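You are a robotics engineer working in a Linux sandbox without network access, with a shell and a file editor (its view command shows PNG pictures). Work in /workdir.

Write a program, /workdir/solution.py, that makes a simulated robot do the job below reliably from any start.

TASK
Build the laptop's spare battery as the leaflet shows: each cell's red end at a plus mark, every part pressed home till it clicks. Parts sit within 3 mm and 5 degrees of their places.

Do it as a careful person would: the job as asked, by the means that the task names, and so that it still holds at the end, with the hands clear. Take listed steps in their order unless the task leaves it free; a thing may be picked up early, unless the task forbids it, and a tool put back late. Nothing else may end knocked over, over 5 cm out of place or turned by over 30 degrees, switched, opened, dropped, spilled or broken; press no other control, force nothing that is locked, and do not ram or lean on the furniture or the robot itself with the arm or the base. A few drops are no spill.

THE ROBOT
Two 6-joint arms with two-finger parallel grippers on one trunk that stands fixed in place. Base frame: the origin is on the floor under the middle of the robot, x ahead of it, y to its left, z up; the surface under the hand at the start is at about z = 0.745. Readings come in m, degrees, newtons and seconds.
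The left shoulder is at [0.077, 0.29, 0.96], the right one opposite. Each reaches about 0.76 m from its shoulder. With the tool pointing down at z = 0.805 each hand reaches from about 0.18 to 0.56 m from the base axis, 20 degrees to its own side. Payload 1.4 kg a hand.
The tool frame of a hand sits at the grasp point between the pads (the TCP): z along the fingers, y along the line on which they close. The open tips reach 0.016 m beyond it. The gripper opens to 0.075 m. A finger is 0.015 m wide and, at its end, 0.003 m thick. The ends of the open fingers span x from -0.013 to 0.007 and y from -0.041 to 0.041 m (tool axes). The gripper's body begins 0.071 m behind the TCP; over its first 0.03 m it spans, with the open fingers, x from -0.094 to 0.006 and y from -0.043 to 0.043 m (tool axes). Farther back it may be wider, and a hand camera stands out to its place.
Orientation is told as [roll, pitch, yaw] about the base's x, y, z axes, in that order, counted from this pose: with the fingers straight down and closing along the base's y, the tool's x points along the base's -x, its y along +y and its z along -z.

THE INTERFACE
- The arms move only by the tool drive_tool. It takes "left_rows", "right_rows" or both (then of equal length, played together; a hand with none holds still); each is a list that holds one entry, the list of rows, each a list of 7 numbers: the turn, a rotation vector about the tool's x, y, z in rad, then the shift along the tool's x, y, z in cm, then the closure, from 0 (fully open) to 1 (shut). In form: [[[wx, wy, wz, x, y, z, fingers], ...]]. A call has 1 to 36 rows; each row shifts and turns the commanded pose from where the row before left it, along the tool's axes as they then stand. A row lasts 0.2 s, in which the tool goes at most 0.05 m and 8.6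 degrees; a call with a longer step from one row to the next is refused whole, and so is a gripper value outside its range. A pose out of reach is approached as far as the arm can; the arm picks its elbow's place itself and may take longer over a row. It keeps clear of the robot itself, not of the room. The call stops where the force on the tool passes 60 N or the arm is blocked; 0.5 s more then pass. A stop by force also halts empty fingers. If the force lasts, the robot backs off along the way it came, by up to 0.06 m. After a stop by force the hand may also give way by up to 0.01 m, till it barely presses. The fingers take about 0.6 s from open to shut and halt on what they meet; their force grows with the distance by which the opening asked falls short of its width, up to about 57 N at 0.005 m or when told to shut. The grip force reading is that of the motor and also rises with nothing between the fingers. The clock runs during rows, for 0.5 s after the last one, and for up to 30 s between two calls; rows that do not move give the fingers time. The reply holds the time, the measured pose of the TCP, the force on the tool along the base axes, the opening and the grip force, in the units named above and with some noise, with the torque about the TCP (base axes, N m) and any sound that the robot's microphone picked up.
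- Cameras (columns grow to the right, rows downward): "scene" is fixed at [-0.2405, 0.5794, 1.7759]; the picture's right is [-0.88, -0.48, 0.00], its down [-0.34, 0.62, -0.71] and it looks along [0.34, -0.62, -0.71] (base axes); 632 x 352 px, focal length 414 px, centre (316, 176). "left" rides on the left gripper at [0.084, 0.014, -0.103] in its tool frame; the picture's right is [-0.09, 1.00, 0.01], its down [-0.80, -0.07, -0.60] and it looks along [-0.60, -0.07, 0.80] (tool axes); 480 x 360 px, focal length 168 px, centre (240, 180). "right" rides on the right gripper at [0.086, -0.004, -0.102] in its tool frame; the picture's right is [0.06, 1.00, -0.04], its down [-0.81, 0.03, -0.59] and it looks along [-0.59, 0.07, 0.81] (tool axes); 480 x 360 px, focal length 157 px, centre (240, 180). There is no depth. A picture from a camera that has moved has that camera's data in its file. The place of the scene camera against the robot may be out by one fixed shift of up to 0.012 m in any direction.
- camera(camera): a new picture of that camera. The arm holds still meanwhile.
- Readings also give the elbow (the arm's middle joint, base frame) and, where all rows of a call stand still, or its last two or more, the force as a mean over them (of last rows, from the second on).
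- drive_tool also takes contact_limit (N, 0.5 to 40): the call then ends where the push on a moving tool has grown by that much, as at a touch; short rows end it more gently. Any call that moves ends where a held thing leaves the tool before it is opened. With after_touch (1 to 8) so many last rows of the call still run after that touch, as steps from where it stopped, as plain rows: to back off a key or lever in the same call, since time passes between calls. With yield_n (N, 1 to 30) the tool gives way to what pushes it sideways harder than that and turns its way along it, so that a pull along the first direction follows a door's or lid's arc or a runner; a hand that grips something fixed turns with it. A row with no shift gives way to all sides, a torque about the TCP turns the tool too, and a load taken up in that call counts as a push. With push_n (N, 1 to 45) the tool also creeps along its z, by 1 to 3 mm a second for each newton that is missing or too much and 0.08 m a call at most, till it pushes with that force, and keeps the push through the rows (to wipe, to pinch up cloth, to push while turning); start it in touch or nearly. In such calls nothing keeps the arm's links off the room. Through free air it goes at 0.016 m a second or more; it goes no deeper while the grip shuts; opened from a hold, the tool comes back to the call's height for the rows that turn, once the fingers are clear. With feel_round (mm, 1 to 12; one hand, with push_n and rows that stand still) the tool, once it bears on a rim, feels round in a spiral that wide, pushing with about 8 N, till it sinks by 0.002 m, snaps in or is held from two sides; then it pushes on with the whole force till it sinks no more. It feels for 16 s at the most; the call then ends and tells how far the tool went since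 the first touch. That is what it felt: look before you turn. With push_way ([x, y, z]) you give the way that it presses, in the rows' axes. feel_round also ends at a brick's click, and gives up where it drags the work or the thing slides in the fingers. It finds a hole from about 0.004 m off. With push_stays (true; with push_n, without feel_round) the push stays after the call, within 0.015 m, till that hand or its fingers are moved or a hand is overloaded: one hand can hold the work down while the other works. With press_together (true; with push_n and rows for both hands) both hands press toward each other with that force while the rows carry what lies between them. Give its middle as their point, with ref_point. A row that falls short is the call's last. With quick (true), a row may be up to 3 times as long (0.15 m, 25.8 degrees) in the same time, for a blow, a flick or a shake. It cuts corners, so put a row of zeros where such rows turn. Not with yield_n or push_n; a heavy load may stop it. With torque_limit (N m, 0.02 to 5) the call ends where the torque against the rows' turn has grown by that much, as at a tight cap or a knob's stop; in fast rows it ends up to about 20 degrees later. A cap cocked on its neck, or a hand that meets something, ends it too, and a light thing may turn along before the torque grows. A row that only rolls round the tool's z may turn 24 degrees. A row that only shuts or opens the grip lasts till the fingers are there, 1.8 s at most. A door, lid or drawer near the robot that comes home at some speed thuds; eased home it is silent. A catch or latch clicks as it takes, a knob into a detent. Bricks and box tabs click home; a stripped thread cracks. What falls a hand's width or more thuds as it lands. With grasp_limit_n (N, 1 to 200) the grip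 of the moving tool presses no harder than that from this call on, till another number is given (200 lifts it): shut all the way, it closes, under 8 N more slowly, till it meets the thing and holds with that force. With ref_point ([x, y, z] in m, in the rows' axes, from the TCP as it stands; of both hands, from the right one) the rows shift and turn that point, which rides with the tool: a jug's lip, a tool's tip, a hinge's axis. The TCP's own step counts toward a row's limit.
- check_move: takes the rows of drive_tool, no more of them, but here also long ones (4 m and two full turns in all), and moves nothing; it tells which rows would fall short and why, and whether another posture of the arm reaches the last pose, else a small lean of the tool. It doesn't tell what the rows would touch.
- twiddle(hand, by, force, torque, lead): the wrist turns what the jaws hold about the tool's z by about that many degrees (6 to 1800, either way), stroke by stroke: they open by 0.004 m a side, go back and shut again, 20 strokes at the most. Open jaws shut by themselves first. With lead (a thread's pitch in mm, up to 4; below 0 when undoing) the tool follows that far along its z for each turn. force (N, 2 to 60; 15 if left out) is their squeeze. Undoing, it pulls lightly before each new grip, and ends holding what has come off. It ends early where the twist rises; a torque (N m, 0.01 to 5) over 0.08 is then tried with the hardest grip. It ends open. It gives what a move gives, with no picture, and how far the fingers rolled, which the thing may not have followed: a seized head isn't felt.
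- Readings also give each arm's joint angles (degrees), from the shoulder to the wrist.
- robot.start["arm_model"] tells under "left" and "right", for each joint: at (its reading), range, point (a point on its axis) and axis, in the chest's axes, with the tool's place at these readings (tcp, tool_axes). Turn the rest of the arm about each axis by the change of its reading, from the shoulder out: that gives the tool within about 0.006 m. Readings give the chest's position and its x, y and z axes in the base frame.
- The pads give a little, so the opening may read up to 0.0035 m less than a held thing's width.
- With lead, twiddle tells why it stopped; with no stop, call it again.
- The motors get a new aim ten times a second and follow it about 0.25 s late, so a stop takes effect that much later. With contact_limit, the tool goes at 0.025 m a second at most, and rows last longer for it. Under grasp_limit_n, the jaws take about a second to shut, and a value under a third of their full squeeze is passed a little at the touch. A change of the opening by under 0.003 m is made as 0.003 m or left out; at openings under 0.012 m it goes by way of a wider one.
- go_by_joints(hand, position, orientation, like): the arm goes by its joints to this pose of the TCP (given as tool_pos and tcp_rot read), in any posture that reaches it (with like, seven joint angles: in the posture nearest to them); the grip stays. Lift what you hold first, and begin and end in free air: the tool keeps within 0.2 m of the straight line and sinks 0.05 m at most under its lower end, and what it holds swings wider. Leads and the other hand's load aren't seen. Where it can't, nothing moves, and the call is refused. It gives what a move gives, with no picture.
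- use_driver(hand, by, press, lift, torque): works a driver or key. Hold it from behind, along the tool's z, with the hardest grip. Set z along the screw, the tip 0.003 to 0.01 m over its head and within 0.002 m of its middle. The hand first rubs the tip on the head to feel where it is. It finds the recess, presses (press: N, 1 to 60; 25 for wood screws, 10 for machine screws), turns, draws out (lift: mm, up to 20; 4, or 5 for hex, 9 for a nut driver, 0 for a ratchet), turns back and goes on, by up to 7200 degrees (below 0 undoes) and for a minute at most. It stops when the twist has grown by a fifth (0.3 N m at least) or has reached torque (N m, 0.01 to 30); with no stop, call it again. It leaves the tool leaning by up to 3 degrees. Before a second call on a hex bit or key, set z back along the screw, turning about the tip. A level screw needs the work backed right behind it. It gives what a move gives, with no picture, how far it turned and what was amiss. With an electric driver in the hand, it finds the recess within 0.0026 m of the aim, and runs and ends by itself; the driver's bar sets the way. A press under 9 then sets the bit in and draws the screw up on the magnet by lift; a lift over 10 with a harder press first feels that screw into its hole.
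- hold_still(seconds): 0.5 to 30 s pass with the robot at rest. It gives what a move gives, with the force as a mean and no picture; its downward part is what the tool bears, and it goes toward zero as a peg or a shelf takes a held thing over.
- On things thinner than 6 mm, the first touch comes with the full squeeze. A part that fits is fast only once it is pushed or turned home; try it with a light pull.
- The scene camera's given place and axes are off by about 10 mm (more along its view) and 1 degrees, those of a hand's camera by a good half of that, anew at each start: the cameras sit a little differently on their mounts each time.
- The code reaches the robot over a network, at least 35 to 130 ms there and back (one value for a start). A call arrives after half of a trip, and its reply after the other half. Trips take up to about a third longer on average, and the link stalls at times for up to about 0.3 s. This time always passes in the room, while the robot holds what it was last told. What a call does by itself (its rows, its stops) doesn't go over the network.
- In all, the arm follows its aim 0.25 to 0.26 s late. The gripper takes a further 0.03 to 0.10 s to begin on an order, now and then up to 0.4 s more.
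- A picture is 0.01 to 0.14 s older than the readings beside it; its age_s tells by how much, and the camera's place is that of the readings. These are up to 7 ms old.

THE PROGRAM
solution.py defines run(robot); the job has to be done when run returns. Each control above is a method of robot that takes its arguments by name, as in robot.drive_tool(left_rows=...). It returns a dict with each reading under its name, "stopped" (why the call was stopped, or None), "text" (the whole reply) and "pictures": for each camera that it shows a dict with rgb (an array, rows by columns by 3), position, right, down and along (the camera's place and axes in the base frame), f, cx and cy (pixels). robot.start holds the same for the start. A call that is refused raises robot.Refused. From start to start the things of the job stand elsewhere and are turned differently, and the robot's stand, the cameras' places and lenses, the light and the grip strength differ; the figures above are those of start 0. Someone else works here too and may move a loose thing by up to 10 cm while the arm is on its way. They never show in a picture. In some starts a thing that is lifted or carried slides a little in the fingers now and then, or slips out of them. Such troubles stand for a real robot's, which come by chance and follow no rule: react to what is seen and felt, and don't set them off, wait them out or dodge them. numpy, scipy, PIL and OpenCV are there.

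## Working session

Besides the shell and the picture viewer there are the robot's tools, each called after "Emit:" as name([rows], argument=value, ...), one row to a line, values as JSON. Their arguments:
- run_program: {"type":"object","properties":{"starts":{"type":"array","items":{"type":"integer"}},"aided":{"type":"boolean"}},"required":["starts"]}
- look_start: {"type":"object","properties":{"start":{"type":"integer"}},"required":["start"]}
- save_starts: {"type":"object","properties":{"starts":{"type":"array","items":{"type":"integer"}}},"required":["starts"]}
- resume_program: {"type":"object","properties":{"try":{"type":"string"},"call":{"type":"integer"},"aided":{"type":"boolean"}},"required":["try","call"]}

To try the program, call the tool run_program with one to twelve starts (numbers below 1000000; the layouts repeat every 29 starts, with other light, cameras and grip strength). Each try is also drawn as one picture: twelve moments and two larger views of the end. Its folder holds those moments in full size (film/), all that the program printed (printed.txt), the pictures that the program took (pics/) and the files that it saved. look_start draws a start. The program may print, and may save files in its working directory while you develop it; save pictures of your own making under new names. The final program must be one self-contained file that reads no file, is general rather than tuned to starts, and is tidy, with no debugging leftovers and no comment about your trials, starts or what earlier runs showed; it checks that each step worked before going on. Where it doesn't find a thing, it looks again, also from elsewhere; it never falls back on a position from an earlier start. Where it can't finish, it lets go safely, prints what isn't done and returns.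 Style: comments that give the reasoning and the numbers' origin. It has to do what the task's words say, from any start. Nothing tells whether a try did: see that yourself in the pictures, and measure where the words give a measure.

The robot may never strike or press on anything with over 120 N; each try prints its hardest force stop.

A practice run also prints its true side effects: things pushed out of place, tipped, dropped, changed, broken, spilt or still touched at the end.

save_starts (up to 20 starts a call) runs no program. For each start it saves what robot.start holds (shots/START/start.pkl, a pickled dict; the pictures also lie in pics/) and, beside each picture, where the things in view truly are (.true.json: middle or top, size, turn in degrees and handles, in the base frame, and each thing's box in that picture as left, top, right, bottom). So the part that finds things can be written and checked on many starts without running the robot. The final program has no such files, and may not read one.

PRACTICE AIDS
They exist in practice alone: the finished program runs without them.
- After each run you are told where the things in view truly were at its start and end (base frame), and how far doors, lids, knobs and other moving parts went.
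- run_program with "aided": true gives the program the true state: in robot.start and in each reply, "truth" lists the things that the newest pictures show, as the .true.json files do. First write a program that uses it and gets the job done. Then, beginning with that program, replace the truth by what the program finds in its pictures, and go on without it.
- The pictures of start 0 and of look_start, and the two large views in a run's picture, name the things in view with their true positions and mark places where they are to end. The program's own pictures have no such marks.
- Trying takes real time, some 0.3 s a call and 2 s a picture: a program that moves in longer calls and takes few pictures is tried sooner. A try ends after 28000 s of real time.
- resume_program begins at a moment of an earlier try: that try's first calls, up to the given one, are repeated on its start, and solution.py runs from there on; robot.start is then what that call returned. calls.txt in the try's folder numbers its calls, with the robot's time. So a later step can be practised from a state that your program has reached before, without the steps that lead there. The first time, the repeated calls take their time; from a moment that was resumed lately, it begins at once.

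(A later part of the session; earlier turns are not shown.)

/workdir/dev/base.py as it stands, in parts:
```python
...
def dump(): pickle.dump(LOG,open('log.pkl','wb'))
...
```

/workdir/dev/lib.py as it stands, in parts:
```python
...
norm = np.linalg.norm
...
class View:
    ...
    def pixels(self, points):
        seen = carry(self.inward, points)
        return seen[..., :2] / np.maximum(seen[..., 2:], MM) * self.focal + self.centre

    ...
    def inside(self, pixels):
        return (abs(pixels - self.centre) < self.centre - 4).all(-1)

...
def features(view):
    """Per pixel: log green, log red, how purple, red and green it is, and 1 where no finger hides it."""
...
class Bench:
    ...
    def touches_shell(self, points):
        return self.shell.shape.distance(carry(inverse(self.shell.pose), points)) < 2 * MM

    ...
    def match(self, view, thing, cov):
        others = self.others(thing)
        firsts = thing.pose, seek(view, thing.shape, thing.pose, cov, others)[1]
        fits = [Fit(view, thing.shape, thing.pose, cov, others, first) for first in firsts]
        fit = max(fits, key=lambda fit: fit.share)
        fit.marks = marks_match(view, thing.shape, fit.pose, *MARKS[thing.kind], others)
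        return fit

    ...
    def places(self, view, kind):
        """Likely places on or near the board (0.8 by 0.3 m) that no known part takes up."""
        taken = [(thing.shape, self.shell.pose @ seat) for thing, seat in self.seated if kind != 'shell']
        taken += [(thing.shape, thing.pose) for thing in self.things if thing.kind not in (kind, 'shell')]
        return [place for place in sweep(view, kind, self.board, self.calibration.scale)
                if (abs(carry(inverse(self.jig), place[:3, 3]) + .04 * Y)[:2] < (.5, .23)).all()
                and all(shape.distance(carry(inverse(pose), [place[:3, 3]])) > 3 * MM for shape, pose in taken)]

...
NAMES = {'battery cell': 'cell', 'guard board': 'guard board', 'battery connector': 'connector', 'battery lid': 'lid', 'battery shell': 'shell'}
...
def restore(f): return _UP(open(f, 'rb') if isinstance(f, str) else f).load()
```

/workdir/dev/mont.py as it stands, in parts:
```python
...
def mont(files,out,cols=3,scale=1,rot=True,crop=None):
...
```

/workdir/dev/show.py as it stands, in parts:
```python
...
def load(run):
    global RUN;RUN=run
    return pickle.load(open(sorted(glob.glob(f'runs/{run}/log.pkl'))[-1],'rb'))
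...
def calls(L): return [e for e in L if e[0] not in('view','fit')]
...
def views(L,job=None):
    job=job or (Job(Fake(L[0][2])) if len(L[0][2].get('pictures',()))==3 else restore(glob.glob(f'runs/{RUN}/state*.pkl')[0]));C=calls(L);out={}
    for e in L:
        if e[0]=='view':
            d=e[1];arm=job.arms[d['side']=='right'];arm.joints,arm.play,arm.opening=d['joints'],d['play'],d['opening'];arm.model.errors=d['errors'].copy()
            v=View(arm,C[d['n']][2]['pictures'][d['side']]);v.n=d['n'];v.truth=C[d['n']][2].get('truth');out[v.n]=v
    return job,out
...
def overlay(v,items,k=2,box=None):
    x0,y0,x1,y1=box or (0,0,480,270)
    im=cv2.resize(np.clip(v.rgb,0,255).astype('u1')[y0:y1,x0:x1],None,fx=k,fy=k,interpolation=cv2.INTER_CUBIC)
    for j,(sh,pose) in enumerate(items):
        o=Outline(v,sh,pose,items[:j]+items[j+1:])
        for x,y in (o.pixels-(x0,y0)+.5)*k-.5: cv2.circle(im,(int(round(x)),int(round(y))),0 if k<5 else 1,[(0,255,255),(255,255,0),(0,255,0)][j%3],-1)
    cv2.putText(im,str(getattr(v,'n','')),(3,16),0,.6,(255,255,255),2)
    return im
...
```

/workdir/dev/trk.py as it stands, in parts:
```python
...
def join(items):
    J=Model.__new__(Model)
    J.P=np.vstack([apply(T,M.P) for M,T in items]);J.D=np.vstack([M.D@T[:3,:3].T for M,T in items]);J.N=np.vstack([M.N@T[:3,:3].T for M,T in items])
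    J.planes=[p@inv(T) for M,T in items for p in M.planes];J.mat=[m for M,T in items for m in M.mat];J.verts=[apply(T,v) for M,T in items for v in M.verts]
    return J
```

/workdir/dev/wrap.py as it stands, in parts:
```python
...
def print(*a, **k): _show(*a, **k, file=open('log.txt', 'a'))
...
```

```bash
cd /workdir && sed -n '/===== lid/,$p' runs/045_start15/log.txt | cut -c1-150; for s in 39 58; do echo == $s;  grep "identify.*conn\|PLAN conn\|TROUBLE" runs/045_start$s/log.txt | cut -c1-130;  python3 -m dev.t 045_start$s 0 0 guard,connector,lid; done; grep -B8 -A6 TROUBLE runs/045_start46/log.txt | cut -c1-150
```

```text
===== lid call 689 t 0
PLAN lid 1.1 26.82 right [ 0. -1.  0.] -10.02 0 True
 watch 693 lid 0.94 0.89 [ 0.   0.4 -0.1 -0.8 -0.5 -0.3]
 watch 696 lid 0.94 0.83 [-0.1 -0.1  0.   0.5  0.2 -0.3]
  z 7.98
 grip 55.4 55.42 [ 0.1  0.1  0.  -1.1 -0.6 -0.7]
 held 703 0.94 0.93 0.93 0 [ 0.1  0.   0.1 -1.9 -0.1  0.9]
PLAN lid 5.46 12.67 left [ 0. -1.  0.] 30.0 0 False
 watch 726 lid 0.94 0.51 [-0.1 -0.6 -0.2  0.6  0.9  0.7]
 watch 729 lid 0.87 0.37 [-0.2  0.   0.  -0.6  0.  -0.3]
  z 9.06
 grip 55.4 55.42 [-0.1  0.3 -0.1  1.4 -0.3  0.3]
 held 737 0.82 0.81 0.82 0 [-0.1 -0.4 -0.1  0.2  0.1  0. ]
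 held 741 0.82 0.81 0.81 0 [-0.1  0.   0.   0.   0.   0.1]
 watch 741 shell 0.81 0.83 [ 0.5 -0.2 -0.3  1.9 -0.1  0.4]
 held 745 0.79 0.8 0.8 0 [0. 0. 0. 0. 0. 0.]
  over [1. 1. 0.] [ 3.9 -1.2  0.3 -3.8 -3.6  9.5] TRUE [-2.4 -4.4 11.7] yaw 0 tilt 2 sh 767 5
  dip 5.98 [-2.4 -3.2  5.5] [ 1.3 -0.1 -0.5] TRUE [-1.6 -3.2  7.7] yaw 0 tilt 2 sh 767 0
  drawn [0.8 3.2 6.3] [0.1 2.  2.1] TRUE [0.6 3.1 7.7] yaw 0 tilt 1 sh 767 0
  low [1.3 3.  5.6] [-0.6  3.2  5.3] TRUE [-0.4  3.   7.7] yaw 0 tilt 1 sh 767 0
  level [ 0.   0.  -0.1  0.8  2.1  2.1] [-1.   0.6  4.8] TRUE [0.6 3.1 5.7] yaw 0 tilt 2 sh 767 0
  push 12 [ 1.2 -0.1 12.3] TRUE [0.6 3.1 5.7] yaw 0 tilt 3 sh 767 0
  push 22 [ 1.   0.4 20.9] TRUE [0.6 3.1 6.7] yaw 0 tilt 3 sh 766 0
  push 32 [ 1.  -0.1 28.7] TRUE [-0.4  3.   6.7] yaw 0 tilt 3 sh 766 0
  push 42 [-0.1 -0.7 37.7] TRUE [-0.4  3.   6.7] yaw 0 tilt 3 sh 766 0
  push 12 [ 0.3 -0.2 12.3] TRUE [-0.4  3.   5.7] yaw 0 tilt 2 sh 767 0
  push 22 [ 0.3 -0.3 21.2] TRUE [-0.4  3.   6.7] yaw 0 tilt 2 sh 766 0
  push 32 [-0.4 -0.2 29.9] TRUE [-0.4  3.   6.7] yaw 0 tilt 3 sh 766 0
  push 42 [ 3.  -0.6 37.5] TRUE [-0.3  2.   5.7] yaw 1 tilt 3 sh 766 0
  push 52 [ 0.9 -0.8 38.3] TRUE [-0.3  2.   5.7] yaw 1 tilt 3 sh 766 0
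PRESS 9.58 left 10.32 6
 watch 785 lid 1.0 0.86 [16.5 -0.3  0.8 -0.7 -2.7  0. ]
  lies lid [16.5 -0.3  0.8 -0.7 -2.7  1. ] TRUE [-0.5 -4.1  2.7] yaw 0 tilt 14 sh 767 0
TROUBLE 785 the lid lies askew
PLAN lid 10.68 12.89 left [ 0. -1.  0.] 30.74 0 False
 watch 788 lid 0.9 0.44 [-0.1  0.1 -0.2  0.3 -0.4  0. ]
 watch 791 lid 0.86 0.36 [-0.1  0.1  0.  -0.3 -0.1 -0.3]
  z 19.76
 grip 55.4 55.42 [ 0.   0.3  0.3 -0.7  0.2  1.1]
 watch 799 shell 0 0.0 [0. 0. 0. 0. 0. 0.]
 held 801 0.8 0.8 0.8 0 [-0.3 -0.2  0.3  0.2  0.1  0. ]
 held 804 0.8 0.81 0.81 0 [ 0.  -0.1  0.   0.   0.  -0.1]
 watch 804 shell 0.79 0.76 [-0.5 -0.2  0.4 -0.1  2.1 -0.1]
 held 808 0.8 0.8 0.8 0 [0. 0. 0. 0. 0. 0.]
  over [1. 1. 0.] [ 3.8 -1.2 -0.1 -3.2 -4.3 12.4] TRUE [-3.6 -3.5 13.7] yaw -1 tilt 2 sh 767 5
  dip 5.98 [-2.5 -0.9  7.4] [ 4.1 -0.2  0.4] TRUE [-2.  -0.2  8.7] yaw -1 tilt 3 sh 767 5
  drawn [ 1.  -0.5  0.7] [-3.   0.8  1.7] TRUE [0.  0.  2.7] yaw 0 tilt 0 sh 767 0
  low [1.7 0.2 0.1] [-4.4  2.3  5.8] TRUE [0.9 1.1 2.7] yaw 0 tilt 1 sh 767 0
  level [ 0.2  0.6  0.1 -0.2  1.3 -1.1] [1.1 0.4 5.1] TRUE [-0.1  1.   2.7] yaw 0 tilt 2 sh 767 2
  push 12 [ 0.5 -0.7 11.6] TRUE [-0.1  1.   1.7] yaw 0 tilt 3 sh 767 3
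   [829] ['heard: snap']
  push 22 [-1.1  0.2 22.4] TRUE [-0.1  1.   1.7] yaw 0 tilt 3 sh 767 3
The battery is built: every part has clicked home.
cpu 109 call 835 t 1129
== 39
 identify 79 connector [6.5 6.2 6.1 6. ] [1. 0. 0.] [ 216.1 -518.6  776.7]
 identify 81 connector [11.3 10.2 10.1 10. ] [0. 0. 1.] [ 209.  -498.6  765.5]
 identify 83 connector [5.6 4.6 4.1 3.7] [0. 0. 1.] [ 624.5 -342.4  754.6]
 identify 87 connector [8.4 7.6 7.5 7.4] [1. 0. 0.] [469.7  25.9 768.8]
 identify 90 connector [16.1 15.1 13.8 13.4] [1. 0. 0.] [471.3  25.7 767.9]
 identify 92 connector [24.5 19.9 18.4 18.3] [1. 0. 0.] [471.7  27.4 766.6]
PLAN connector inf inf left [0. 1. 0.] -120.36 0 False
TROUBLE 607 no hand can take the connector where it lies
 identify 614 connector [8.2 7.4 7.4 7.4] [-1.  0.  0.] [501.3 278.  773.9]
 identify 617 connector [12.7 12.4 11.9 10.9] [-1.  0.  0.] [500.1 278.  771.6]
 identify 620 connector [18.1 17.7 16.4 15.9] [-1.  0.  0.] [502.6 276.7 769.8]
 identify 623 connector [26.1 24.7 24.  24. ] [-1.  0.  0.] [501.6 275.8 771.3]
 identify 626 connector [30.5 29.2 29.2 28.5] [-1.  0.  0.] [503.9 275.2 773. ]
 identify 630 connector [12.5 11.7 10.9  9.3] [1. 0. 0.] [ 280.  -292.   763.9]
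 identify 633 connector [26.  19.8 16.6 16.6] [1. 0. 0.] [ 278.3 -290.8  764.3]
PLAN connector 6.25 19.69 right [ 0. -1.  0.] 33.35 0 True
 identify 673 connector [14.9  8.5  8.4  8.3] [0. 0. 1.] [329.5 -26.4 768.9]
 identify 675 connector [31.  18.3 17.9 16.4] [0. 0. 1.] [328.9 -25.5 770.2]
PLAN connector 0.64 3.86 right [ 0. -1.  0.] 0.19 0 False
0 None  ('boar', [360, -375, 769], 164, 0) ('conn', [288, -285, 768], -112, 90) ('lid', [498, -287, 770], 162, 0) ('lid', [87, 648, 1066], -40, 0)
== 58
 identify 81 connector [10.5  9.2  8.7  8.6] [0. 0. 1.] [418.3  -5.5 770.9]
 identify 84 connector [17.1 16.6 15.9 14.5] [1. 0. 0.] [420.    8.  767.3]
 identify 87 connector [23.3 21.9 21.2 20. ] [1. 0. 0.] [399.5 -17.5 768.4]
 identify 90 connector [30.2 29.1 27.6 26.2] [1. 0. 0.] [398.5 -17.1 768.3]
 identify 93 connector [38.  35.8 34.2 33.1] [1. 0. 0.] [397.9 -16.1 767.4]
 identify 95 connector [8.7 8.6 8.2 8.2] [-1.  0.  0.] [401.7  65.9 756.9]
 identify 98 connector [17.8 16.2 15.3 14.9] [1. 0. 0.] [422.7  77.9 765.7]
 identify 101 connector [23.  21.2 20.8 19.6] [1. 0. 0.] [413.5  47.3 758.4]
 identify 104 connector [30.  27.2 25.8 24.9] [1. 0. 0.] [413.4  46.7 757.3]
 identify 107 connector [34.7 33.9 32.  31.6] [1. 0. 0.] [412.6  45.9 757.5]
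 identify 111 connector [9.8 9.3 9.1 8. ] [1. 0. 0.] [410.7  52.8 758.5]
 identify 114 connector [15.6 14.8 13.7 13.2] [0. 1. 0.] [399.3  51.3 762.2]
 identify 117 connector [22.4 21.8 20.5 19.8] [1. 0. 0.] [408.6  50.2 765.3]
 identify 120 connector [29.7 29.7 26.2 26.2] [1. 0. 0.] [411.5  52.8 755.2]
 identify 123 connector [38.  31.2 31.2 30.9] [1. 0. 0.] [408.2  50.9 763.7]
PLAN connector inf 10.17 left [0. 1. 0.] -118.77 0 False
TROUBLE 654 no hand can take the connector where it lies
 identify 661 connector [16.1 13.3 12.8  9.3] [1. 0. 0.] [ 272.  -247.2  761.8]
 identify 666 connector [33.1 27.2 26.  19.2] [1. 0. 0.] [ 271.9 -246.5  762.1]
PLAN connector 5.54 21.0 right [ 0. -1.  0.] 32.71 0 True
 identify 698 connector [10.3  9.7  9.4  9.2] [1. 0. 0.] [419.9 -79.7 767.3]
 identify 701 connector [20.7 19.5 17.7 17.7] [1. 0. 0.] [421.4 -80.1 764.6]
 identify 704 connector [29. 28. 25. 25.] [0. 0. 1.] [420.4 -79.7 763.8]
 identify 707 connector [40.3 33.7 33.7 32.8] [0. 0. 1.] [420.2 -79.7 763.8]
PLAN connector inf 10.17 left [0. 1. 0.] -29.98 0 False
TROUBLE 707 no hand can take the connector where it lies
 identify 712 connector [6.1 4.7 4.6 4.1] [0. 1. 0.] [ 435.8 -367.7  765.6]
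 identify 715 connector [9.5 9.4 9.1 9. ] [1. 0. 0.] [ 436.5 -365.4  759.3]
 identify 718 connector [14.3 12.6  9.4  9.1] [0. 0. 1.] [304.3  -9.2 762.5]
 identify 721 connector [29.7 25.1 18.7 18.1] [0. 0. 1.] [304.3  -8.7 762.3]
 identify 724 connector [43.9 36.4 27.  26.9] [0. 0. 1.] [304.5  -9.1 762.8]
PLAN connector 0.74 4.87 right [ 0. -1.  0.] 0.32 0 False
0 None  ('boar', [375, -304, 764], 49, 0) ('conn', [265, -253, 763], 106, 90) ('lid', [447, -357, 765], -84, 0)
 watch 616 guard board 0.89 0.77 [ 0.2  0.8 -0.2  0.7 -0.5 -0.3]
 watch 619 guard board 0.83 0.77 [ 0.1  0.5  0.   0.5  0.1 -0.6]
  z 9.5
 grip 19.4 19.69 [-0.1 -0.1 -0.2  0.3 -0.1  1.1]
 held 627 0.81 0.83 0.81 0 [-0.1  1.4 -0.1 -0.3 -0.2  0.1]
 held 630 0.54 0.62 0.73 0 [ 0.  -1.   0.1  0.1  0.  -0.1]
 watch 630 shell 0.55 0.48 [-0.1  0.1 -0.1  0.7  0.7  0. ]
 watch 630 shell 0.53 0.43 [-0.4  0.7 -0.1  0.4  0.6  0.1]
TROUBLE 630 the shell is not where it was
 census 652 shell 0.63 0.81 [465.6 -63.1 767.5]
 census 652 shell 0.9 0.78 [463.2 -45.2 768.5]
 census 652 shell 0.59 0.35 [459.6   5.8 767.3]
 census 652 shell 0.61 0.82 [457.3  24.1 769.1]
 census 652 shell 0.18 -0.2 [ 486.8 -144.9  766.4]
 census 652 shell 0.33 -0.16 [ 475.3 -153.2  762.8]
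```

```bash
cd /workdir && cat src/60_find.py && sed -n '1,/=====/p' runs/045_start43/log.txt | grep "identify" | tail -9 | cut -c1-120
```

```text
# ---------------------------------------------------------------- finding things

SOLIDS = {'shell': shell_solids, 'cell': cell_solids, 'guard board': guard_solids,
          'connector': connector_solids, 'lid': lid_solids}


# The marks that tell which way round each kind lies, and the material that they are on.
MARKS = {'shell': (RED, BLACK), 'cell': (RED, PURPLE), 'guard board': (GOLD, GREEN),
         'connector': (SLOT, CREAM), 'lid': (WHITE, BLACK)}
# The directions in each part that can point up when it lies at rest; on its side, the guard
# board leans on the edge of its can.
UPS = {'cell': [Z], 'lid': [Z], 'connector': [Z, X, -X, Y, -Y, -Z],
       'guard board': [Z, .974 * X - .225 * Z, -.974 * X - .225 * Z, -Z]}


class Thing:
    """A part of the kit, with its believed pose and the doubt about that."""

    def __init__(self, kind, shape, pose, cov=None):
        self.kind, self.shape, self.pose = kind, shape, pose
        self.cov = doubt(pose, (1, 1, 3), 3) if cov is None else cov

    def resting(self, up, place, yaw):
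        """Its pose when it lies on a level surface at the place, with that direction up."""
        side = X if abs(up[1]) > .5 else Y
        pose = turn(yaw * Z) @ frame([np.cross(side, up), side, up], 0)
        return shift(place - Z * carry(pose, self.shape.points)[:, 2].min()) @ pose


def features(view):
    """Per pixel: log green, log red, how purple, red and green it is, and 1 where no finger hides it."""
    logs = np.log(view.rgb + 8)
    red, green, blue = (logs - .5 * np.median(logs[::4, ::4], (0, 1))).transpose(2, 0, 1)  # halves the colour cast
    hues = [5 * (np.minimum(red, blue) - green - .05), 3 * (red - np.maximum(green, blue) - .4),
            1.5 * (green - np.maximum(red, blue))]
    free = np.ones(view.rgb.shape[:2], 'f4')
    for _, corners, _ in view.fingers.solids:
        cv2.fillConvexPoly(free, cv2.convexHull(view.pixels(carry(view.tool, corners)).astype('i4')), 0)
    free[int(view.pixels(carry(view.tool, -.04 * Z))[1]):] = 0
    free = cv2.erode(free, np.ones((7, 7)))
    return np.dstack([green, red, *np.clip(hues, 0, 1), free]).astype('f4') * free[..., None]


LIGHT, WARM, PURPLISH, REDDISH, GREENISH = range(5)


def shell_likeness(mean):
    body = mean(LIGHT, (-120, 120), (-22, 22))
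    sides = np.minimum(mean(LIGHT, (-120, 120), (30, 46)), mean(LIGHT, (-120, 120), (-46, -30)))
    ends = np.fmin(mean(LIGHT, (132, 150), (-22, 22)), mean(LIGHT, (-150, -132), (-22, 22)))
    return .7 * sides + .3 * ends - body + sum(mean(hue, (-120, 120), (-22, 22)) for hue in (REDDISH, PURPLISH))


def lid_likeness(mean):
    label, plain = mean(WARM, (-84, 24), (-16, 16)), mean(WARM, (32, 96), (-24, 24))
    rims = np.fmax(mean(WARM, (-84, 24), (20, 26)), mean(WARM, (-84, 24), (-26, -20)))
    sides = np.fmin(mean(LIGHT, (32, 120), (38, 50)), mean(LIGHT, (32, 120), (-50, -38)))
    dark = np.fmax(np.maximum(plain, rims), mean(WARM, (-122, -92), (-24, 24)))
    return label - dark + .5 * (sides - mean(LIGHT, (32, 96), (-24, 24)))


def cell_likeness(mean):
    body = np.minimum(mean(PURPLISH, (-30, -5), (-7, 7)), mean(PURPLISH, (-5, 20), (-7, 7)))
    beside = mean(PURPLISH, (-30, 20), (12, 16)) + mean(PURPLISH, (-30, 20), (-16, -12))
    return body * (.4 + .6 * mean(REDDISH, (24, 32), (-6, 6))) - .15 * beside


def spot_likeness(feature, half, away):
    def likeness(mean):
        near = -half, half
        around = [mean(feature, *box) for far in (about(away, 4), about(-away, 4))
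                  for box in ((near, far), (far, near))]
        return mean(feature, near, near) - np.fmax.reduce(around)
    return likeness


# For each kind: its likeness in a top view, the least that counts, mm to a pixel, the headings
# tried, and the height over the board (mm) at which its look is sharpest.
LOOKS = {'shell': (shell_likeness, .15, 4, range(0, 180, 4), 9),
         'lid': (lid_likeness, .3, 3, range(0, 360, 5), 18),
         'cell': (cell_likeness, .2, 2.5, range(0, 360, 10), 10),
         'guard board': (spot_likeness(GREENISH, 3, 19), .1, 2, (0,), 2),
         'connector': (spot_likeness(WARM, 7, 24), .1, 2, (0,), 10)}


def sweep(view, kind, board, scale):
    """Likely places of a kind of thing in a top view of the picture, the best first, as level poses."""
    likeness, least, pixel, headings, height = LOOKS[kind]
    image, found = features(view), []
    line = np.arange(-.36, .36, pixel * MM * scale, dtype='f4')
    grid = np.dstack([*np.meshgrid(line, line), np.zeros((len(line),) * 2, 'f4')])
    ahead = view.camera[:3, 3] + .15 * view.camera[:3, 2]
    for angle in headings:
        plane = shift([*ahead[:2], board + height * MM * scale]) @ turn(angle * DEG * Z)
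        pixels = view.pixels(carry(plane, grid))
        top = np.dstack([view.colours(pixels, half) for half in np.split(image, 2, 2)]) * view.inside(pixels)[..., None]

        def mean(feature, xs, ys):
            """The feature's mean over a rectangle (mm) laid at each spot; NaN if it's mostly unseen."""
            size = [max(1, round((b - a) / pixel)) | 1 for a, b in (xs, ys)]
            total, seen = cv2.blur(top[..., feature], size), cv2.blur(top[..., 5], size)
            middle = [-round(sum(span) / 2 / pixel) for span in (ys, xs)]
            return np.roll(total / np.where(seen > .5, seen, np.nan), middle, (0, 1))

        score = np.nan_to_num(likeness(mean))
        for spot in np.argwhere((score > least) & (score == cv2.dilate(score, np.ones((7, 7))))):
            found.append((score[tuple(spot)], plane @ shift(grid[tuple(spot)])))
    places = []
    for _, pose in sorted(found, key=lambda item: -item[0])[:400]:
        if all(apart(pose, other) > (.05 if kind in ('shell', 'lid') else .016) for other in places):
            places.append(pose)
    return places


 identify 340 connector [24.6 24.4 23.7 23.1] [ 0.  0. -1.] [ 412.7 -138.6  760.9]
 identify 343 connector [30.5 30.2 28.1 28. ] [0. 0. 1.] [ 410.3 -141.2  766.8]
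 identify 349 connector [6.8 6.6 6.1 5.7] [0. 0. 1.] [598.9  23.6 771.3]
 identify 352 connector [9.  9.  8.6 8.4] [0. 1. 0.] [611.2   9.9 760. ]
 identify 359 connector [9.5 7.8 7.3 7.1] [0. 0. 1.] [326.4 195.4 761.1]
 identify 362 connector [12.3 11.8 11.1 11. ] [0. 0. 1.] [333.2 195.3 757.2]
 identify 365 connector [16.9 16.3 16.  15.9] [ 0. -1.  0.] [326.  194.4 766.8]
 identify 368 connector [7.6 6.7 6.4 5.9] [-1.  0.  0.] [324.9 204.5 771.4]
 identify 371 connector [10.6 10.4 10.   9.6] [-1.   0.   0.1] [325.2 204.8 770.7]
```

```bash
cd /workdir && cat src/30_vision.py
```

```text
# ---------------------------------------------------------------- fitting shapes to pictures

class View:
    """One picture of a hand camera, with the arm's state when it was taken."""

    def __init__(self, arm, picture):
        self.arm, self.joints, self.play = arm, arm.joints, arm.play
        self.rgb, self.focal = picture['rgb'].astype('f4'), picture['f']
        self.centre = np.array([picture['cx'], picture['cy']]) - .5
        self.fingers = Shape(finger_solids(arm.opening))
        self.place()

    def place(self):
        """Take the poses of tool and camera from the arm's present calibration."""
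        self.tool = self.arm.model.true_pose(self.joints, self.play)
        self.camera = self.tool @ self.arm.model.mount
        self.inward = inverse(self.camera)

    def pixels(self, points):
        seen = carry(self.inward, points)
        return seen[..., :2] / np.maximum(seen[..., 2:], MM) * self.focal + self.centre

    def rays(self, pixels):
        """Base directions through the pixels, of unit depth."""
        return (pixels - self.centre) / self.focal @ self.camera[:3, :2].T + self.camera[:3, 2]

    def inside(self, pixels):
        return (abs(pixels - self.centre) < self.centre - 4).all(-1)

    def colours(self, pixels, image=None):
        """Interpolated colours at a 2-D array of pixels."""
        return cv2.remap(self.rgb if image is None else image, pixels.astype('f4'), None,
                         cv2.INTER_LINEAR, borderMode=cv2.BORDER_REPLICATE)

    def trace(self, scene, pixels):
        """Depth, material, normal and owner of what the pixels show of the (shape, pose) list."""
        flat = pixels.reshape(-1, 2)
        rays, (columns, rows) = self.rays(flat), flat.T.copy()
        depth, normal = np.full(len(flat), 9.), np.zeros((len(flat), 3))
        material, owner = np.full(len(flat), GROUND), np.full(len(flat), -1)
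        for number, (shape, pose) in enumerate([*scene, (self.fingers, self.tool)]):
            eye = carry(inverse(pose), self.camera[:3, 3])
            for planes, corners, stuff in shape.solids:
                box = self.pixels(carry(pose, corners))
                low, high = box.min(0), box.max(0)
                i = np.flatnonzero((columns > low[0]) & (columns < high[0]) & (rows > low[1]) & (rows < high[1]))
                if len(i):
                    normals = planes[:, :3] @ pose[:3, :3].T
                    slope = rays[i] @ normals.T + 1e-12
                    meets = -(planes[:, :3] @ eye + planes[:, 3]) / slope
                    entries = np.where(slope < 0, meets, 0)
                    entry = entries.max(1)
                    hit = (entry > 0) & (entry < np.minimum(np.where(slope > 0, meets, 9).min(1), depth[i]))
                    i = i[hit]
                    depth[i], material[i], owner[i] = entry[hit], stuff, number
                    normal[i] = normals[entries[hit].argmax(1)]
        return [a.reshape(pixels.shape[:-1] + a.shape[1:]) for a in (depth, material, normal, owner)]


class Outline:
    """The edge points of a shape that a view should show, and how the colour changes across each."""

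    def __init__(self, view, shape, pose, others=()):
        self.view, self.pose = view, pose
        eye = carry(inverse(pose), view.camera[:3, 3])
        facing = np.einsum('nkj,nj->nk', shape.normals, eye - shape.points) > 0
        smooth = (shape.normals[:, 0] * shape.normals[:, 1]).sum(1) > .9
        pixels = view.pixels(carry(pose, shape.points))
        keep = facing.any(1) & ~(smooth & facing.all(1)) & view.inside(pixels)
        points, pixels = shape.points[keep], pixels[keep]
        along = view.pixels(carry(pose, points + shape.along[keep] * shape.gap)) - pixels
        spacing = norm(along, axis=1) + 1e-9
        across = along[:, ::-1] * (-1, 1) / spacing[:, None]

        # An edge is of use if nothing hides it and no edge as strong runs within 1.5 px of it.
        probes = pixels + np.array([-1.5, -.15, .15, 1.5])[:, None, None] * across
        depth, material, normal, owner = view.trace([(shape, pose), *others], probes)
        before, after = material[1], material[2]
        step = (np.diff(view.rays(probes) * depth[..., None], axis=0) * normal[1:]).sum(2)
        folded = (normal[1:] * normal[:-1]).sum(2) < .7
        rank = np.where(material[1:] != material[:-1], 1 + (np.maximum(material[1:], material[:-1]) >= GREEN),
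                        (folded | (abs(step) > MM)) & np.isin(material[1:], (BLACK, CAN, CREAM)))
        keep = (rank[1] > np.maximum(rank[0], rank[2])) & (owner[1:3] == 0).any(0)
        keep &= depth[1:3].min(0) > carry(view.inward @ pose, points)[:, 2] - 3 * MM
        lesser, greater = np.minimum(before, after), np.maximum(before, after)
        keep &= (lesser != BLACK) | (greater != FINGER)

        # The dark green is brighter than black, and a pocket's floor is darker than its rim.  A fold
        # may go either way, as the light falls.
        change = KEYS[greater] + .6 * KEYS[WHITE] * ((lesser == BLACK) & (greater == GREEN))[:, None]
        change *= np.sign(after - before)[:, None]
        rim = (before == after) & ~folded[1]
        change[rim] = KEYS[WHITE] * np.sign(step[1, rim, None])
        self.points, self.pixels, self.across, self.change = points[keep], pixels[keep], across[keep], change[keep]
        self.weight = np.minimum(1, spacing[keep])  # no more than one vote to a pixel
        self.signed = self.change.any(1)
        self.usable = self.weight.sum() > 12

    def contrast(self, before, after):
        """How much pairs of colours (..., point, RGB) differ as expected: in levels, and for their brightness."""
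        levels = np.where(self.signed, ((after - before) * self.change).sum(-1), .6 * norm(after - before, axis=-1))
        return levels, levels * 160 / ((after + before).mean(-1) + 30)

    def scores(self, steps):
        """How well the picture bears the outline out after each of the steps, up to 1."""
        moved = self.points @ Rotation.from_rotvec(steps[:, :3]).as_matrix().transpose(0, 2, 1) + steps[:, None, 3:]
        pixels = self.view.pixels(carry(self.pose, moved))
        strength = self.contrast(*[self.view.colours(pixels + side * self.across) for side in (-1.5, 1.5)])[1]
        return strength / (abs(strength) + 15) @ self.weight / self.weight.sum()

    def thin_out(self, count):
        keep = np.random.default_rng(0).permutation(len(self.points))[:count]
        for name in ('points', 'pixels', 'across', 'change', 'weight', 'signed'):
            setattr(self, name, getattr(self, name)[keep])

    def edges(self, reach):
        """The picture's edge within `reach` px of each point, to a fraction of a pixel, and its weight."""
        offsets = np.arange(-reach - 1.5, reach + 1.6, .5)
        line = self.pixels + offsets[:, None, None] * self.across
        profile = np.mean([self.view.colours(line + k * self.across[:, ::-1] * (1, -1)) for k in (-.8, 0, .8)], 0)
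        slope, strength = self.contrast((profile[1:-3] + profile[:-4]) / 2, (profile[4:] + profile[3:-1]) / 2)
        left, peak, right, strength, offsets = slope[:-2], slope[1:-1], slope[2:], strength[1:-1], offsets[3:-3]
        merit = (peak > left) * (peak >= right) * (strength > 3) * np.sqrt(abs(strength))
        merit = merit * np.exp(-.7 * (offsets[:, None] / reach)**2)
        best = merit.argmax(0), np.arange(len(self.points))
        left, peak, right = left[best], peak[best], right[best]
        offset = offsets[best[0]] + np.clip(.25 * (left - right) / np.minimum(left - 2 * peak + right, -1e-6), -1, 1)
        weight = np.clip(strength[best] / 20, 0, 1) * (merit[best] > 0) * self.weight
        return self.pixels + offset[:, None] * self.across, weight


def seek(view, shape, pose, cov, others=(), tries=1500):
    """Coarse match: sample poses from the doubt, then ever closer round the best.  Gives (score, pose)."""
    outline = Outline(view, shape, pose, others)
    if not outline.usable:
        return 0, pose
    outline.thin_out(160)
    random, root, best = np.random.default_rng(0), np.linalg.cholesky(cov), np.zeros((1, 6))
    for width, count in ((1, tries), (.35, tries // 3), (.15, tries // 4), (.06, tries // 6)):
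        draws = np.vstack([best, best[np.arange(count) % len(best)] + width * random.normal(size=(count, 6))])
        scores = outline.scores(draws @ root.T) - .002 * (draws**2).sum(1)
        best = draws[np.argsort(-scores)[:6]]
    return scores.max(), stepped(pose, root @ best[0])


class Fit:
    """Fine match: the pose that lays the outline on the picture's edges, given a guess and its doubt.

    `share` is the part of the outline that was found, `information` what the picture alone tells.
    """

    EDGE_ERROR = 1.2  # px; edges are found to 0.3 px, but some 15 neighbours share each error

    def __init__(self, view, shape, guess, cov, others=(), first=None, reaches=(4, 3, 2, 1.5)):
        self.pose = guess if first is None else first
        self.share, self.cov, self.information = 0, cov, np.zeros((6, 6))
        trust = np.linalg.inv(cov)
        for reach in reaches:
            outline = Outline(view, shape, self.pose, others)
            if not outline.usable:
                return
            edges, weight = outline.edges(reach)
            for _ in range(4):
                local = view.inward @ self.pose
                seen = carry(local, outline.points)
                miss = ((edges - view.pixels(carry(self.pose, outline.points))) * outline.across).sum(1)
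                pull = np.c_[outline.across, -(outline.across * seen[:, :2]).sum(1) / seen[:, 2]]
                pull = pull * view.focal / seen[:, 2:] @ local[:3, :3]
                slope = np.c_[np.cross(outline.points, pull), pull]
                weighted = slope.T * weight / (1 + (miss / (.3 * reach))**2) / self.EDGE_ERROR**2
                self.information = weighted @ slope
                self.cov = np.linalg.inv(self.information + trust)
                self.pose = stepped(self.pose, self.cov @ (weighted @ miss + trust @ step_between(self.pose, guess)))
        self.share = outline.weight[(weight > 0) & (abs(miss) < .8)].sum() / outline.weight.sum()


def marks_match(view, shape, pose, mark, base, others=()):
    """Correlation of the picture with the marks (slots, pads, label) that the pose puts on the base material."""
    box = view.pixels(carry(pose, shape.corners))
    low, high = np.clip([box.min(0), box.max(0) + 1], 0, 2 * view.centre).astype(int)
    if (high - low).min() < 4:
        return 0
    step = max(.5, norm(high - low) / 200)
    fine = np.dstack(np.meshgrid(*[np.arange(a, b, step) for a, b in zip(low, high)]))
    _, material, normal, owner = view.trace([(shape, pose), *others], fine)
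    expected = cv2.GaussianBlur(((material == mark) & (owner == 0)).astype('f4'), (0, 0), 1.5)
    both = np.dstack([expected, np.log(view.colours(fine) + 15) @ KEYS[mark]])
    pairs = [np.zeros((1, 2))]
    for axis in range(3):  # each face has its own brightness, and shadows: take out the local mean
        face = (abs(normal @ pose[:3, :3]).argmax(2) == axis) & np.isin(material, (mark, base)) & (owner == 0)
        face = cv2.morphologyEx(face.astype('f4'), cv2.MORPH_CLOSE, np.ones((3, 3)))
        face = cv2.erode(face, np.ones((5, 5)), borderValue=0) > 0
        total = cv2.GaussianBlur(np.dstack([both, face]) * face[..., None], (0, 0), norm(face.shape) / 10)[face]
        pairs.append(both[face] - total[:, :2] / total[:, 2:])
    expected, seen = np.vstack(pairs).T
    return expected @ seen / (norm(expected) + .5) / (norm(seen) + 1e-6)
```

```bash
cd /workdir && cat > dev/rk.py <<'E'
"""identify series: true or phantom"""
from dev.show import *
import re
out=[]
for d in sorted(sum([glob.glob(f'runs/{a}_*') for a in sys.argv[1:]],[])):
    run=d[5:];L=load(run);C=calls(L);S=[]
    for l in open(d+'/log.txt'):
        m=re.match(r' identify (\d+) (.*?) \[(.*?)\] \[(.*?)\] \[(.*?)\]',l)
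        if not m: continue
        n=int(m[1]);mer=list(map(float,m[3].split()));p=np.array(m[5].split(),float)/1e3
        if not S or mer[0]<S[-1][-1][2][0]+.5 or len(S[-1])==5 or S[-1][-1][1]!=m[2] or n>S[-1][-1][0]+7 or norm(p-S[-1][-1][3])>.05: S.append([])
        T=[t for t in C[n][2]['truth'] if NAMES.get(t['name'])==m[2]]
        S[-1].append((n,m[2],mer,p,T and norm((T[0]['centre']-p)[:2])<.025,T and T[0]['tilt']))
    for s in S: out.append((s[-1][1][:4],bool(s[-1][4]),s[-1][5] if s[-1][4] else -1,run,s[0][0],[(a[2][0],round(a[2][0]-a[2][1],1)) for a in s]))
pickle.dump(out,open('/tmp/rk.pkl','wb'))
for k in ('conn','guar'):
    for t in (True,False):
        R=[o for o in out if o[0]==k and o[1]==t];print(k,t,len(R))
        R.sort(key=lambda o:o[5][-1][0]/len(o[5]),reverse=not t)
        for o in R[:12 if t else 6]: print('  ',*o[2:])
E
python3 -m dev.rk 039 040 041 042 045
```

```text
conn True 98
   84 041_start15 883 [(6.7, 0.9), (12.6, 1.6), (20.0, 2.9), (27.0, 0.3), (36.4, 3.8)]
   84 041_start15 699 [(10.3, 0.4), (16.3, 0.3), (23.0, 0.0), (29.5, 0.3), (37.6, 0.7)]
   84 041_start15 781 [(10.5, 0.8), (16.3, 0.6), (23.7, 1.6), (30.9, 2.0), (37.8, 0.7)]
   84 041_start15 680 [(9.8, 0.5), (15.9, 0.0), (23.9, 1.3), (30.5, 0.9), (39.3, 1.0)]
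   84 041_start15 767 [(10.2, 0.1), (16.2, 0.4), (25.5, 2.1), (31.3, 0.2), (39.6, 0.6)]
   84 041_start15 665 [(9.3, 0.1), (16.7, 0.7), (25.4, 0.8), (32.0, 0.5), (39.8, 1.5)]
   84 041_start15 743 [(10.7, 0.8), (16.5, 0.1), (24.9, 0.4), (31.4, 1.1), (39.8, 0.3)]
   84 041_start15 797 [(10.8, 1.3), (16.8, 0.4), (23.9, 0.2), (31.9, 0.7), (39.9, 1.0)]
   84 041_start15 929 [(10.0, 0.5), (18.1, 1.0), (26.5, 1.7), (33.9, 1.3), (40.4, 0.2)]
   84 041_start15 721 [(9.9, 0.7), (16.0, 0.3), (23.5, 0.3), (31.1, 0.2), (40.5, 0.9)]
   84 041_start15 915 [(10.3, 0.1), (17.5, 0.6), (24.5, 0.2), (33.0, 1.2), (40.9, 0.5)]
   84 041_start15 951 [(9.9, 0.1), (17.3, 0.4), (24.3, 0.5), (32.8, 1.5), (41.0, 0.5)]
conn False 108
   -1 041_start15 881 [(35.3, 0.9)]
   -1 039_start10 75 [(15.6, 3.1)]
   -1 045_start58 698 [(10.3, 0.6), (20.7, 1.2), (29.0, 1.0), (40.3, 6.6)]
   -1 041_start15 873 [(10.3, 0.2), (17.1, 0.9), (26.8, 0.9), (35.3, 0.9)]
   -1 039_start7 682 [(9.0, 1.0), (17.1, 4.0)]
   -1 041_start15 897 [(8.1, 0.1), (17.3, 1.3), (25.7, 0.7), (32.6, 0.9), (41.0, 0.5)]
guar True 46
   102 041_start31 61 [(9.1, 0.0), (15.7, 0.1), (25.3, 0.1)]
   0 040_start13 69 [(13.1, 5.0), (24.3, 6.7)]
   0 040_start18 62 [(15.0, 6.8), (24.4, 6.6)]
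   0 040_start15 69 [(16.4, 8.0), (24.7, 6.4)]
   0 039_start13 69 [(13.8, 5.7), (25.0, 7.3)]
   0 045_start46 657 [(10.0, 0.0), (25.6, 9.2)]
   0 041_start15 68 [(17.1, 8.7), (26.3, 8.0)]
   0 041_start15 513 [(16.6, 8.2), (26.5, 8.2)]
   0 041_start44 477 [(16.3, 8.2), (26.8, 9.5)]
   0 041_start44 63 [(16.8, 8.3), (26.9, 8.4)]
   0 045_start15 64 [(16.9, 8.6), (27.0, 8.7)]
   0 039_start15 66 [(16.7, 8.2), (27.1, 8.7)]
guar False 2
   -1 041_start37 69 [(3.5, 0.0)]
   -1 041_start37 74 [(1.2, 0.2)]
```

```bash
cd /workdir && python3 - <<'E'
import pickle,numpy as np
out=pickle.load(open('/tmp/rk.pkl','rb'))
R=[o for o in out if o[0]=='conn' and o[1] and not (o[3]=='041_start15' and o[4]>600)]
R.sort(key=lambda o:o[5][-1][0]/len(o[5]))
for o in R[:14]: print(*o[2:])
print(len(R),sorted(o[5][0][0] for o in R)[:25])
print(sorted(o[5][0][0] for o in out if o[0]=='conn' and not o[1])[::4])
E
cat > dev/rk2.py <<'E'
"""rank of the true thing among the sweep's places in all far views of the survey"""
from dev.show import *
import re
from multiprocessing import Pool
def work(d):
    run=d[5:];L=load(run);C=calls(L);n0=min(int(f.split('state')[1][:-4]) for f in glob.glob(d+'/state*.pkl'));job=restore(f'{d}/state{n0}.pkl')
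    L=[e for e in L if e[0]!='view' or e[1]['n']<=min(n0,135)];_,V=views(L,job);job.things=[t for t in job.things if t.kind!='connector'];o=[]
    for n,v in V.items():
        T=[t for t in v.truth if t['name']=='battery connector']
        if not T or v.arm.side=='left' or v.camera[2,3]<job.board+.19: continue
        c=np.array(T[0]['centre']);px=v.pixels(c)
        if not v.inside(px) or features(v)[int(px[1]),int(px[0]),5]<.5: o.append(f'{n}:h');continue
        P=job.places(v,'connector');on=[job.touches_shell(p[:3,3]+np.array([[0,0,0],[.012,0,0],[-.012,0,0],[0,.012,0],[0,-.012,0]])) for p in P]
        k=next((i for i,p in enumerate(P) if norm((p[:3,3]-c)[:2])<.025),None)
        o.append(f'{n}:-' if k is None else f'{n}:{k}/{k-sum(on[:k])}')
    return run+' '+' '.join(o)
if __name__=='__main__':
    for r in Pool(2).imap(work,sorted(sum([glob.glob(f'runs/{a}_*') for a in sys.argv[1:]],[]))): print(r)
E
python3 -m dev.rk2 045
```

```text
180 042_start32 163 [(8.3, 0.5), (16.9, 0.1), (25.9, 0.2), (35.5, 1.0), (43.0, 0.7)]
180 042_start32 149 [(7.9, 0.3), (17.7, 0.3), (27.5, 2.0), (37.2, 1.8), (44.9, 1.8)]
180 042_start32 182 [(8.0, 0.1), (17.2, 0.3), (28.6, 3.9)]
180 041_start32 755 [(8.5, 0.5), (18.0, 0.0), (28.8, 3.8)]
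90 041_start15 75 [(9.7, 0.4), (22.4, 4.1)]
90 045_start39 630 [(12.5, 0.8), (26.0, 6.2)]
0 040_start0 582 [(12.7, 2.4), (26.9, 4.5)]
90 045_start41 77 [(12.6, 2.5), (28.1, 7.3)]
0 045_start48 619 [(13.6, 4.1), (28.3, 7.7)]
0 040_start19 597 [(14.2, 5.5), (28.4, 12.8)]
0 040_start13 656 [(13.6, 4.3), (28.9, 8.0)]
0 045_start58 718 [(14.3, 1.7), (29.7, 4.6), (43.9, 7.5)]
0 041_start37 633 [(14.3, 5.1), (29.5, 11.4)]
0 040_start16 663 [(15.2, 6.1), (29.6, 9.5)]
83 [7.9, 8.0, 8.3, 8.5, 9.7, 12.5, 12.6, 12.7, 13.6, 13.6, 13.6, 13.7, 13.7, 14.1, 14.1, 14.2, 14.2, 14.2, 14.3, 14.3, 14.5, 14.5, 14.5, 14.6, 14.7]
[1.5, 3.3, 4.3, 4.5, 4.8, 5.2, 5.4, 5.7, 5.7, 5.9, 6.0, 6.3, 6.6, 6.8, 7.5, 7.6, 7.7, 8.0, 8.2, 8.2, 8.5, 8.7, 8.9, 9.1, 9.7, 10.3, 11.3]
045_start15 34:2/2 53:0/0 55:0/0 57:0/0 59:2/1 61:0/0 69:0/0
045_start39 43:h 61:h 67:5/3 69:5/2 77:4/2 85:3/0
045_start40 38:h 58:1/1 60:1/1 62:0/0 64:1/1 66:0/0 74:0/0
045_start41 34:1/1 57:0/0 59:0/0 61:0/0 63:1/1 65:0/0 75:0/0
045_start42 38:- 59:1/1 63:4/3 65:1/1 73:1/1
045_start43 38:h 67:5/2 69:h 71:h 73:4/1 75:5/2 87:6/3 115:4/4 129:h
045_start45 46:h 65:1/1 67:h 69:h 71:0/0 73:0/0 81:0/0
045_start46 38:h 42:0/0 56:0/0 58:h 60:h 62:0/0 64:0/0 72:0/0
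045_start47 61:1/1 65:4/0 67:2/0 77:2/0 125:0/0
045_start48 39:0/0 53:0/0 55:0/0 59:0/0 61:0/0 67:0/0
045_start58 38:h 42:1/1 58:8/4 60:- 62:h 64:6/3 66:4/2 78:2/0 109:4/0
045_start59 38:2/2 42:h 57:0/0 59:0/0 61:0/0 63:1/1 65:0/0 73:0/0
```

```bash
cd /workdir && cat > dev/rk3.py <<'E'
from dev.show import *
ims=[]
for a in sys.argv[1:]:
    run,n=a.split(':');n=int(n);d='runs/'+run
    L=load(run);n0=min(int(f.split('state')[1][:-4]) for f in glob.glob(d+'/state*.pkl'));job=restore(f'{d}/state{n0}.pkl')
    _,V=views([e for e in L if e[0]!='view' or e[1]['n']==n],job);v=V[n];job.things=[t for t in job.things if t.kind!='connector']
    im=overlay(v,[],2)
    for i,p in enumerate(job.places(v,'connector')[:8]):
        x,y=(v.pixels(p[:3,3])*2).astype(int);cv2.putText(im,str(i),(x+12,y-8),0,.6,(0,255,255),2)
    x,y=(v.pixels(np.array([t for t in v.truth if t['name']=='battery connector'][0]['centre']))*2).astype(int);cv2.circle(im,(x,y),25,(255,255,0),1)
    ims.append(im)
mont(ims,'v/a.png',2,1,rot=False)
E
python3 -m dev.rk3 045_start43:87 045_start43:115 045_start39:77 045_start58:58
```

```text
(no output)
```

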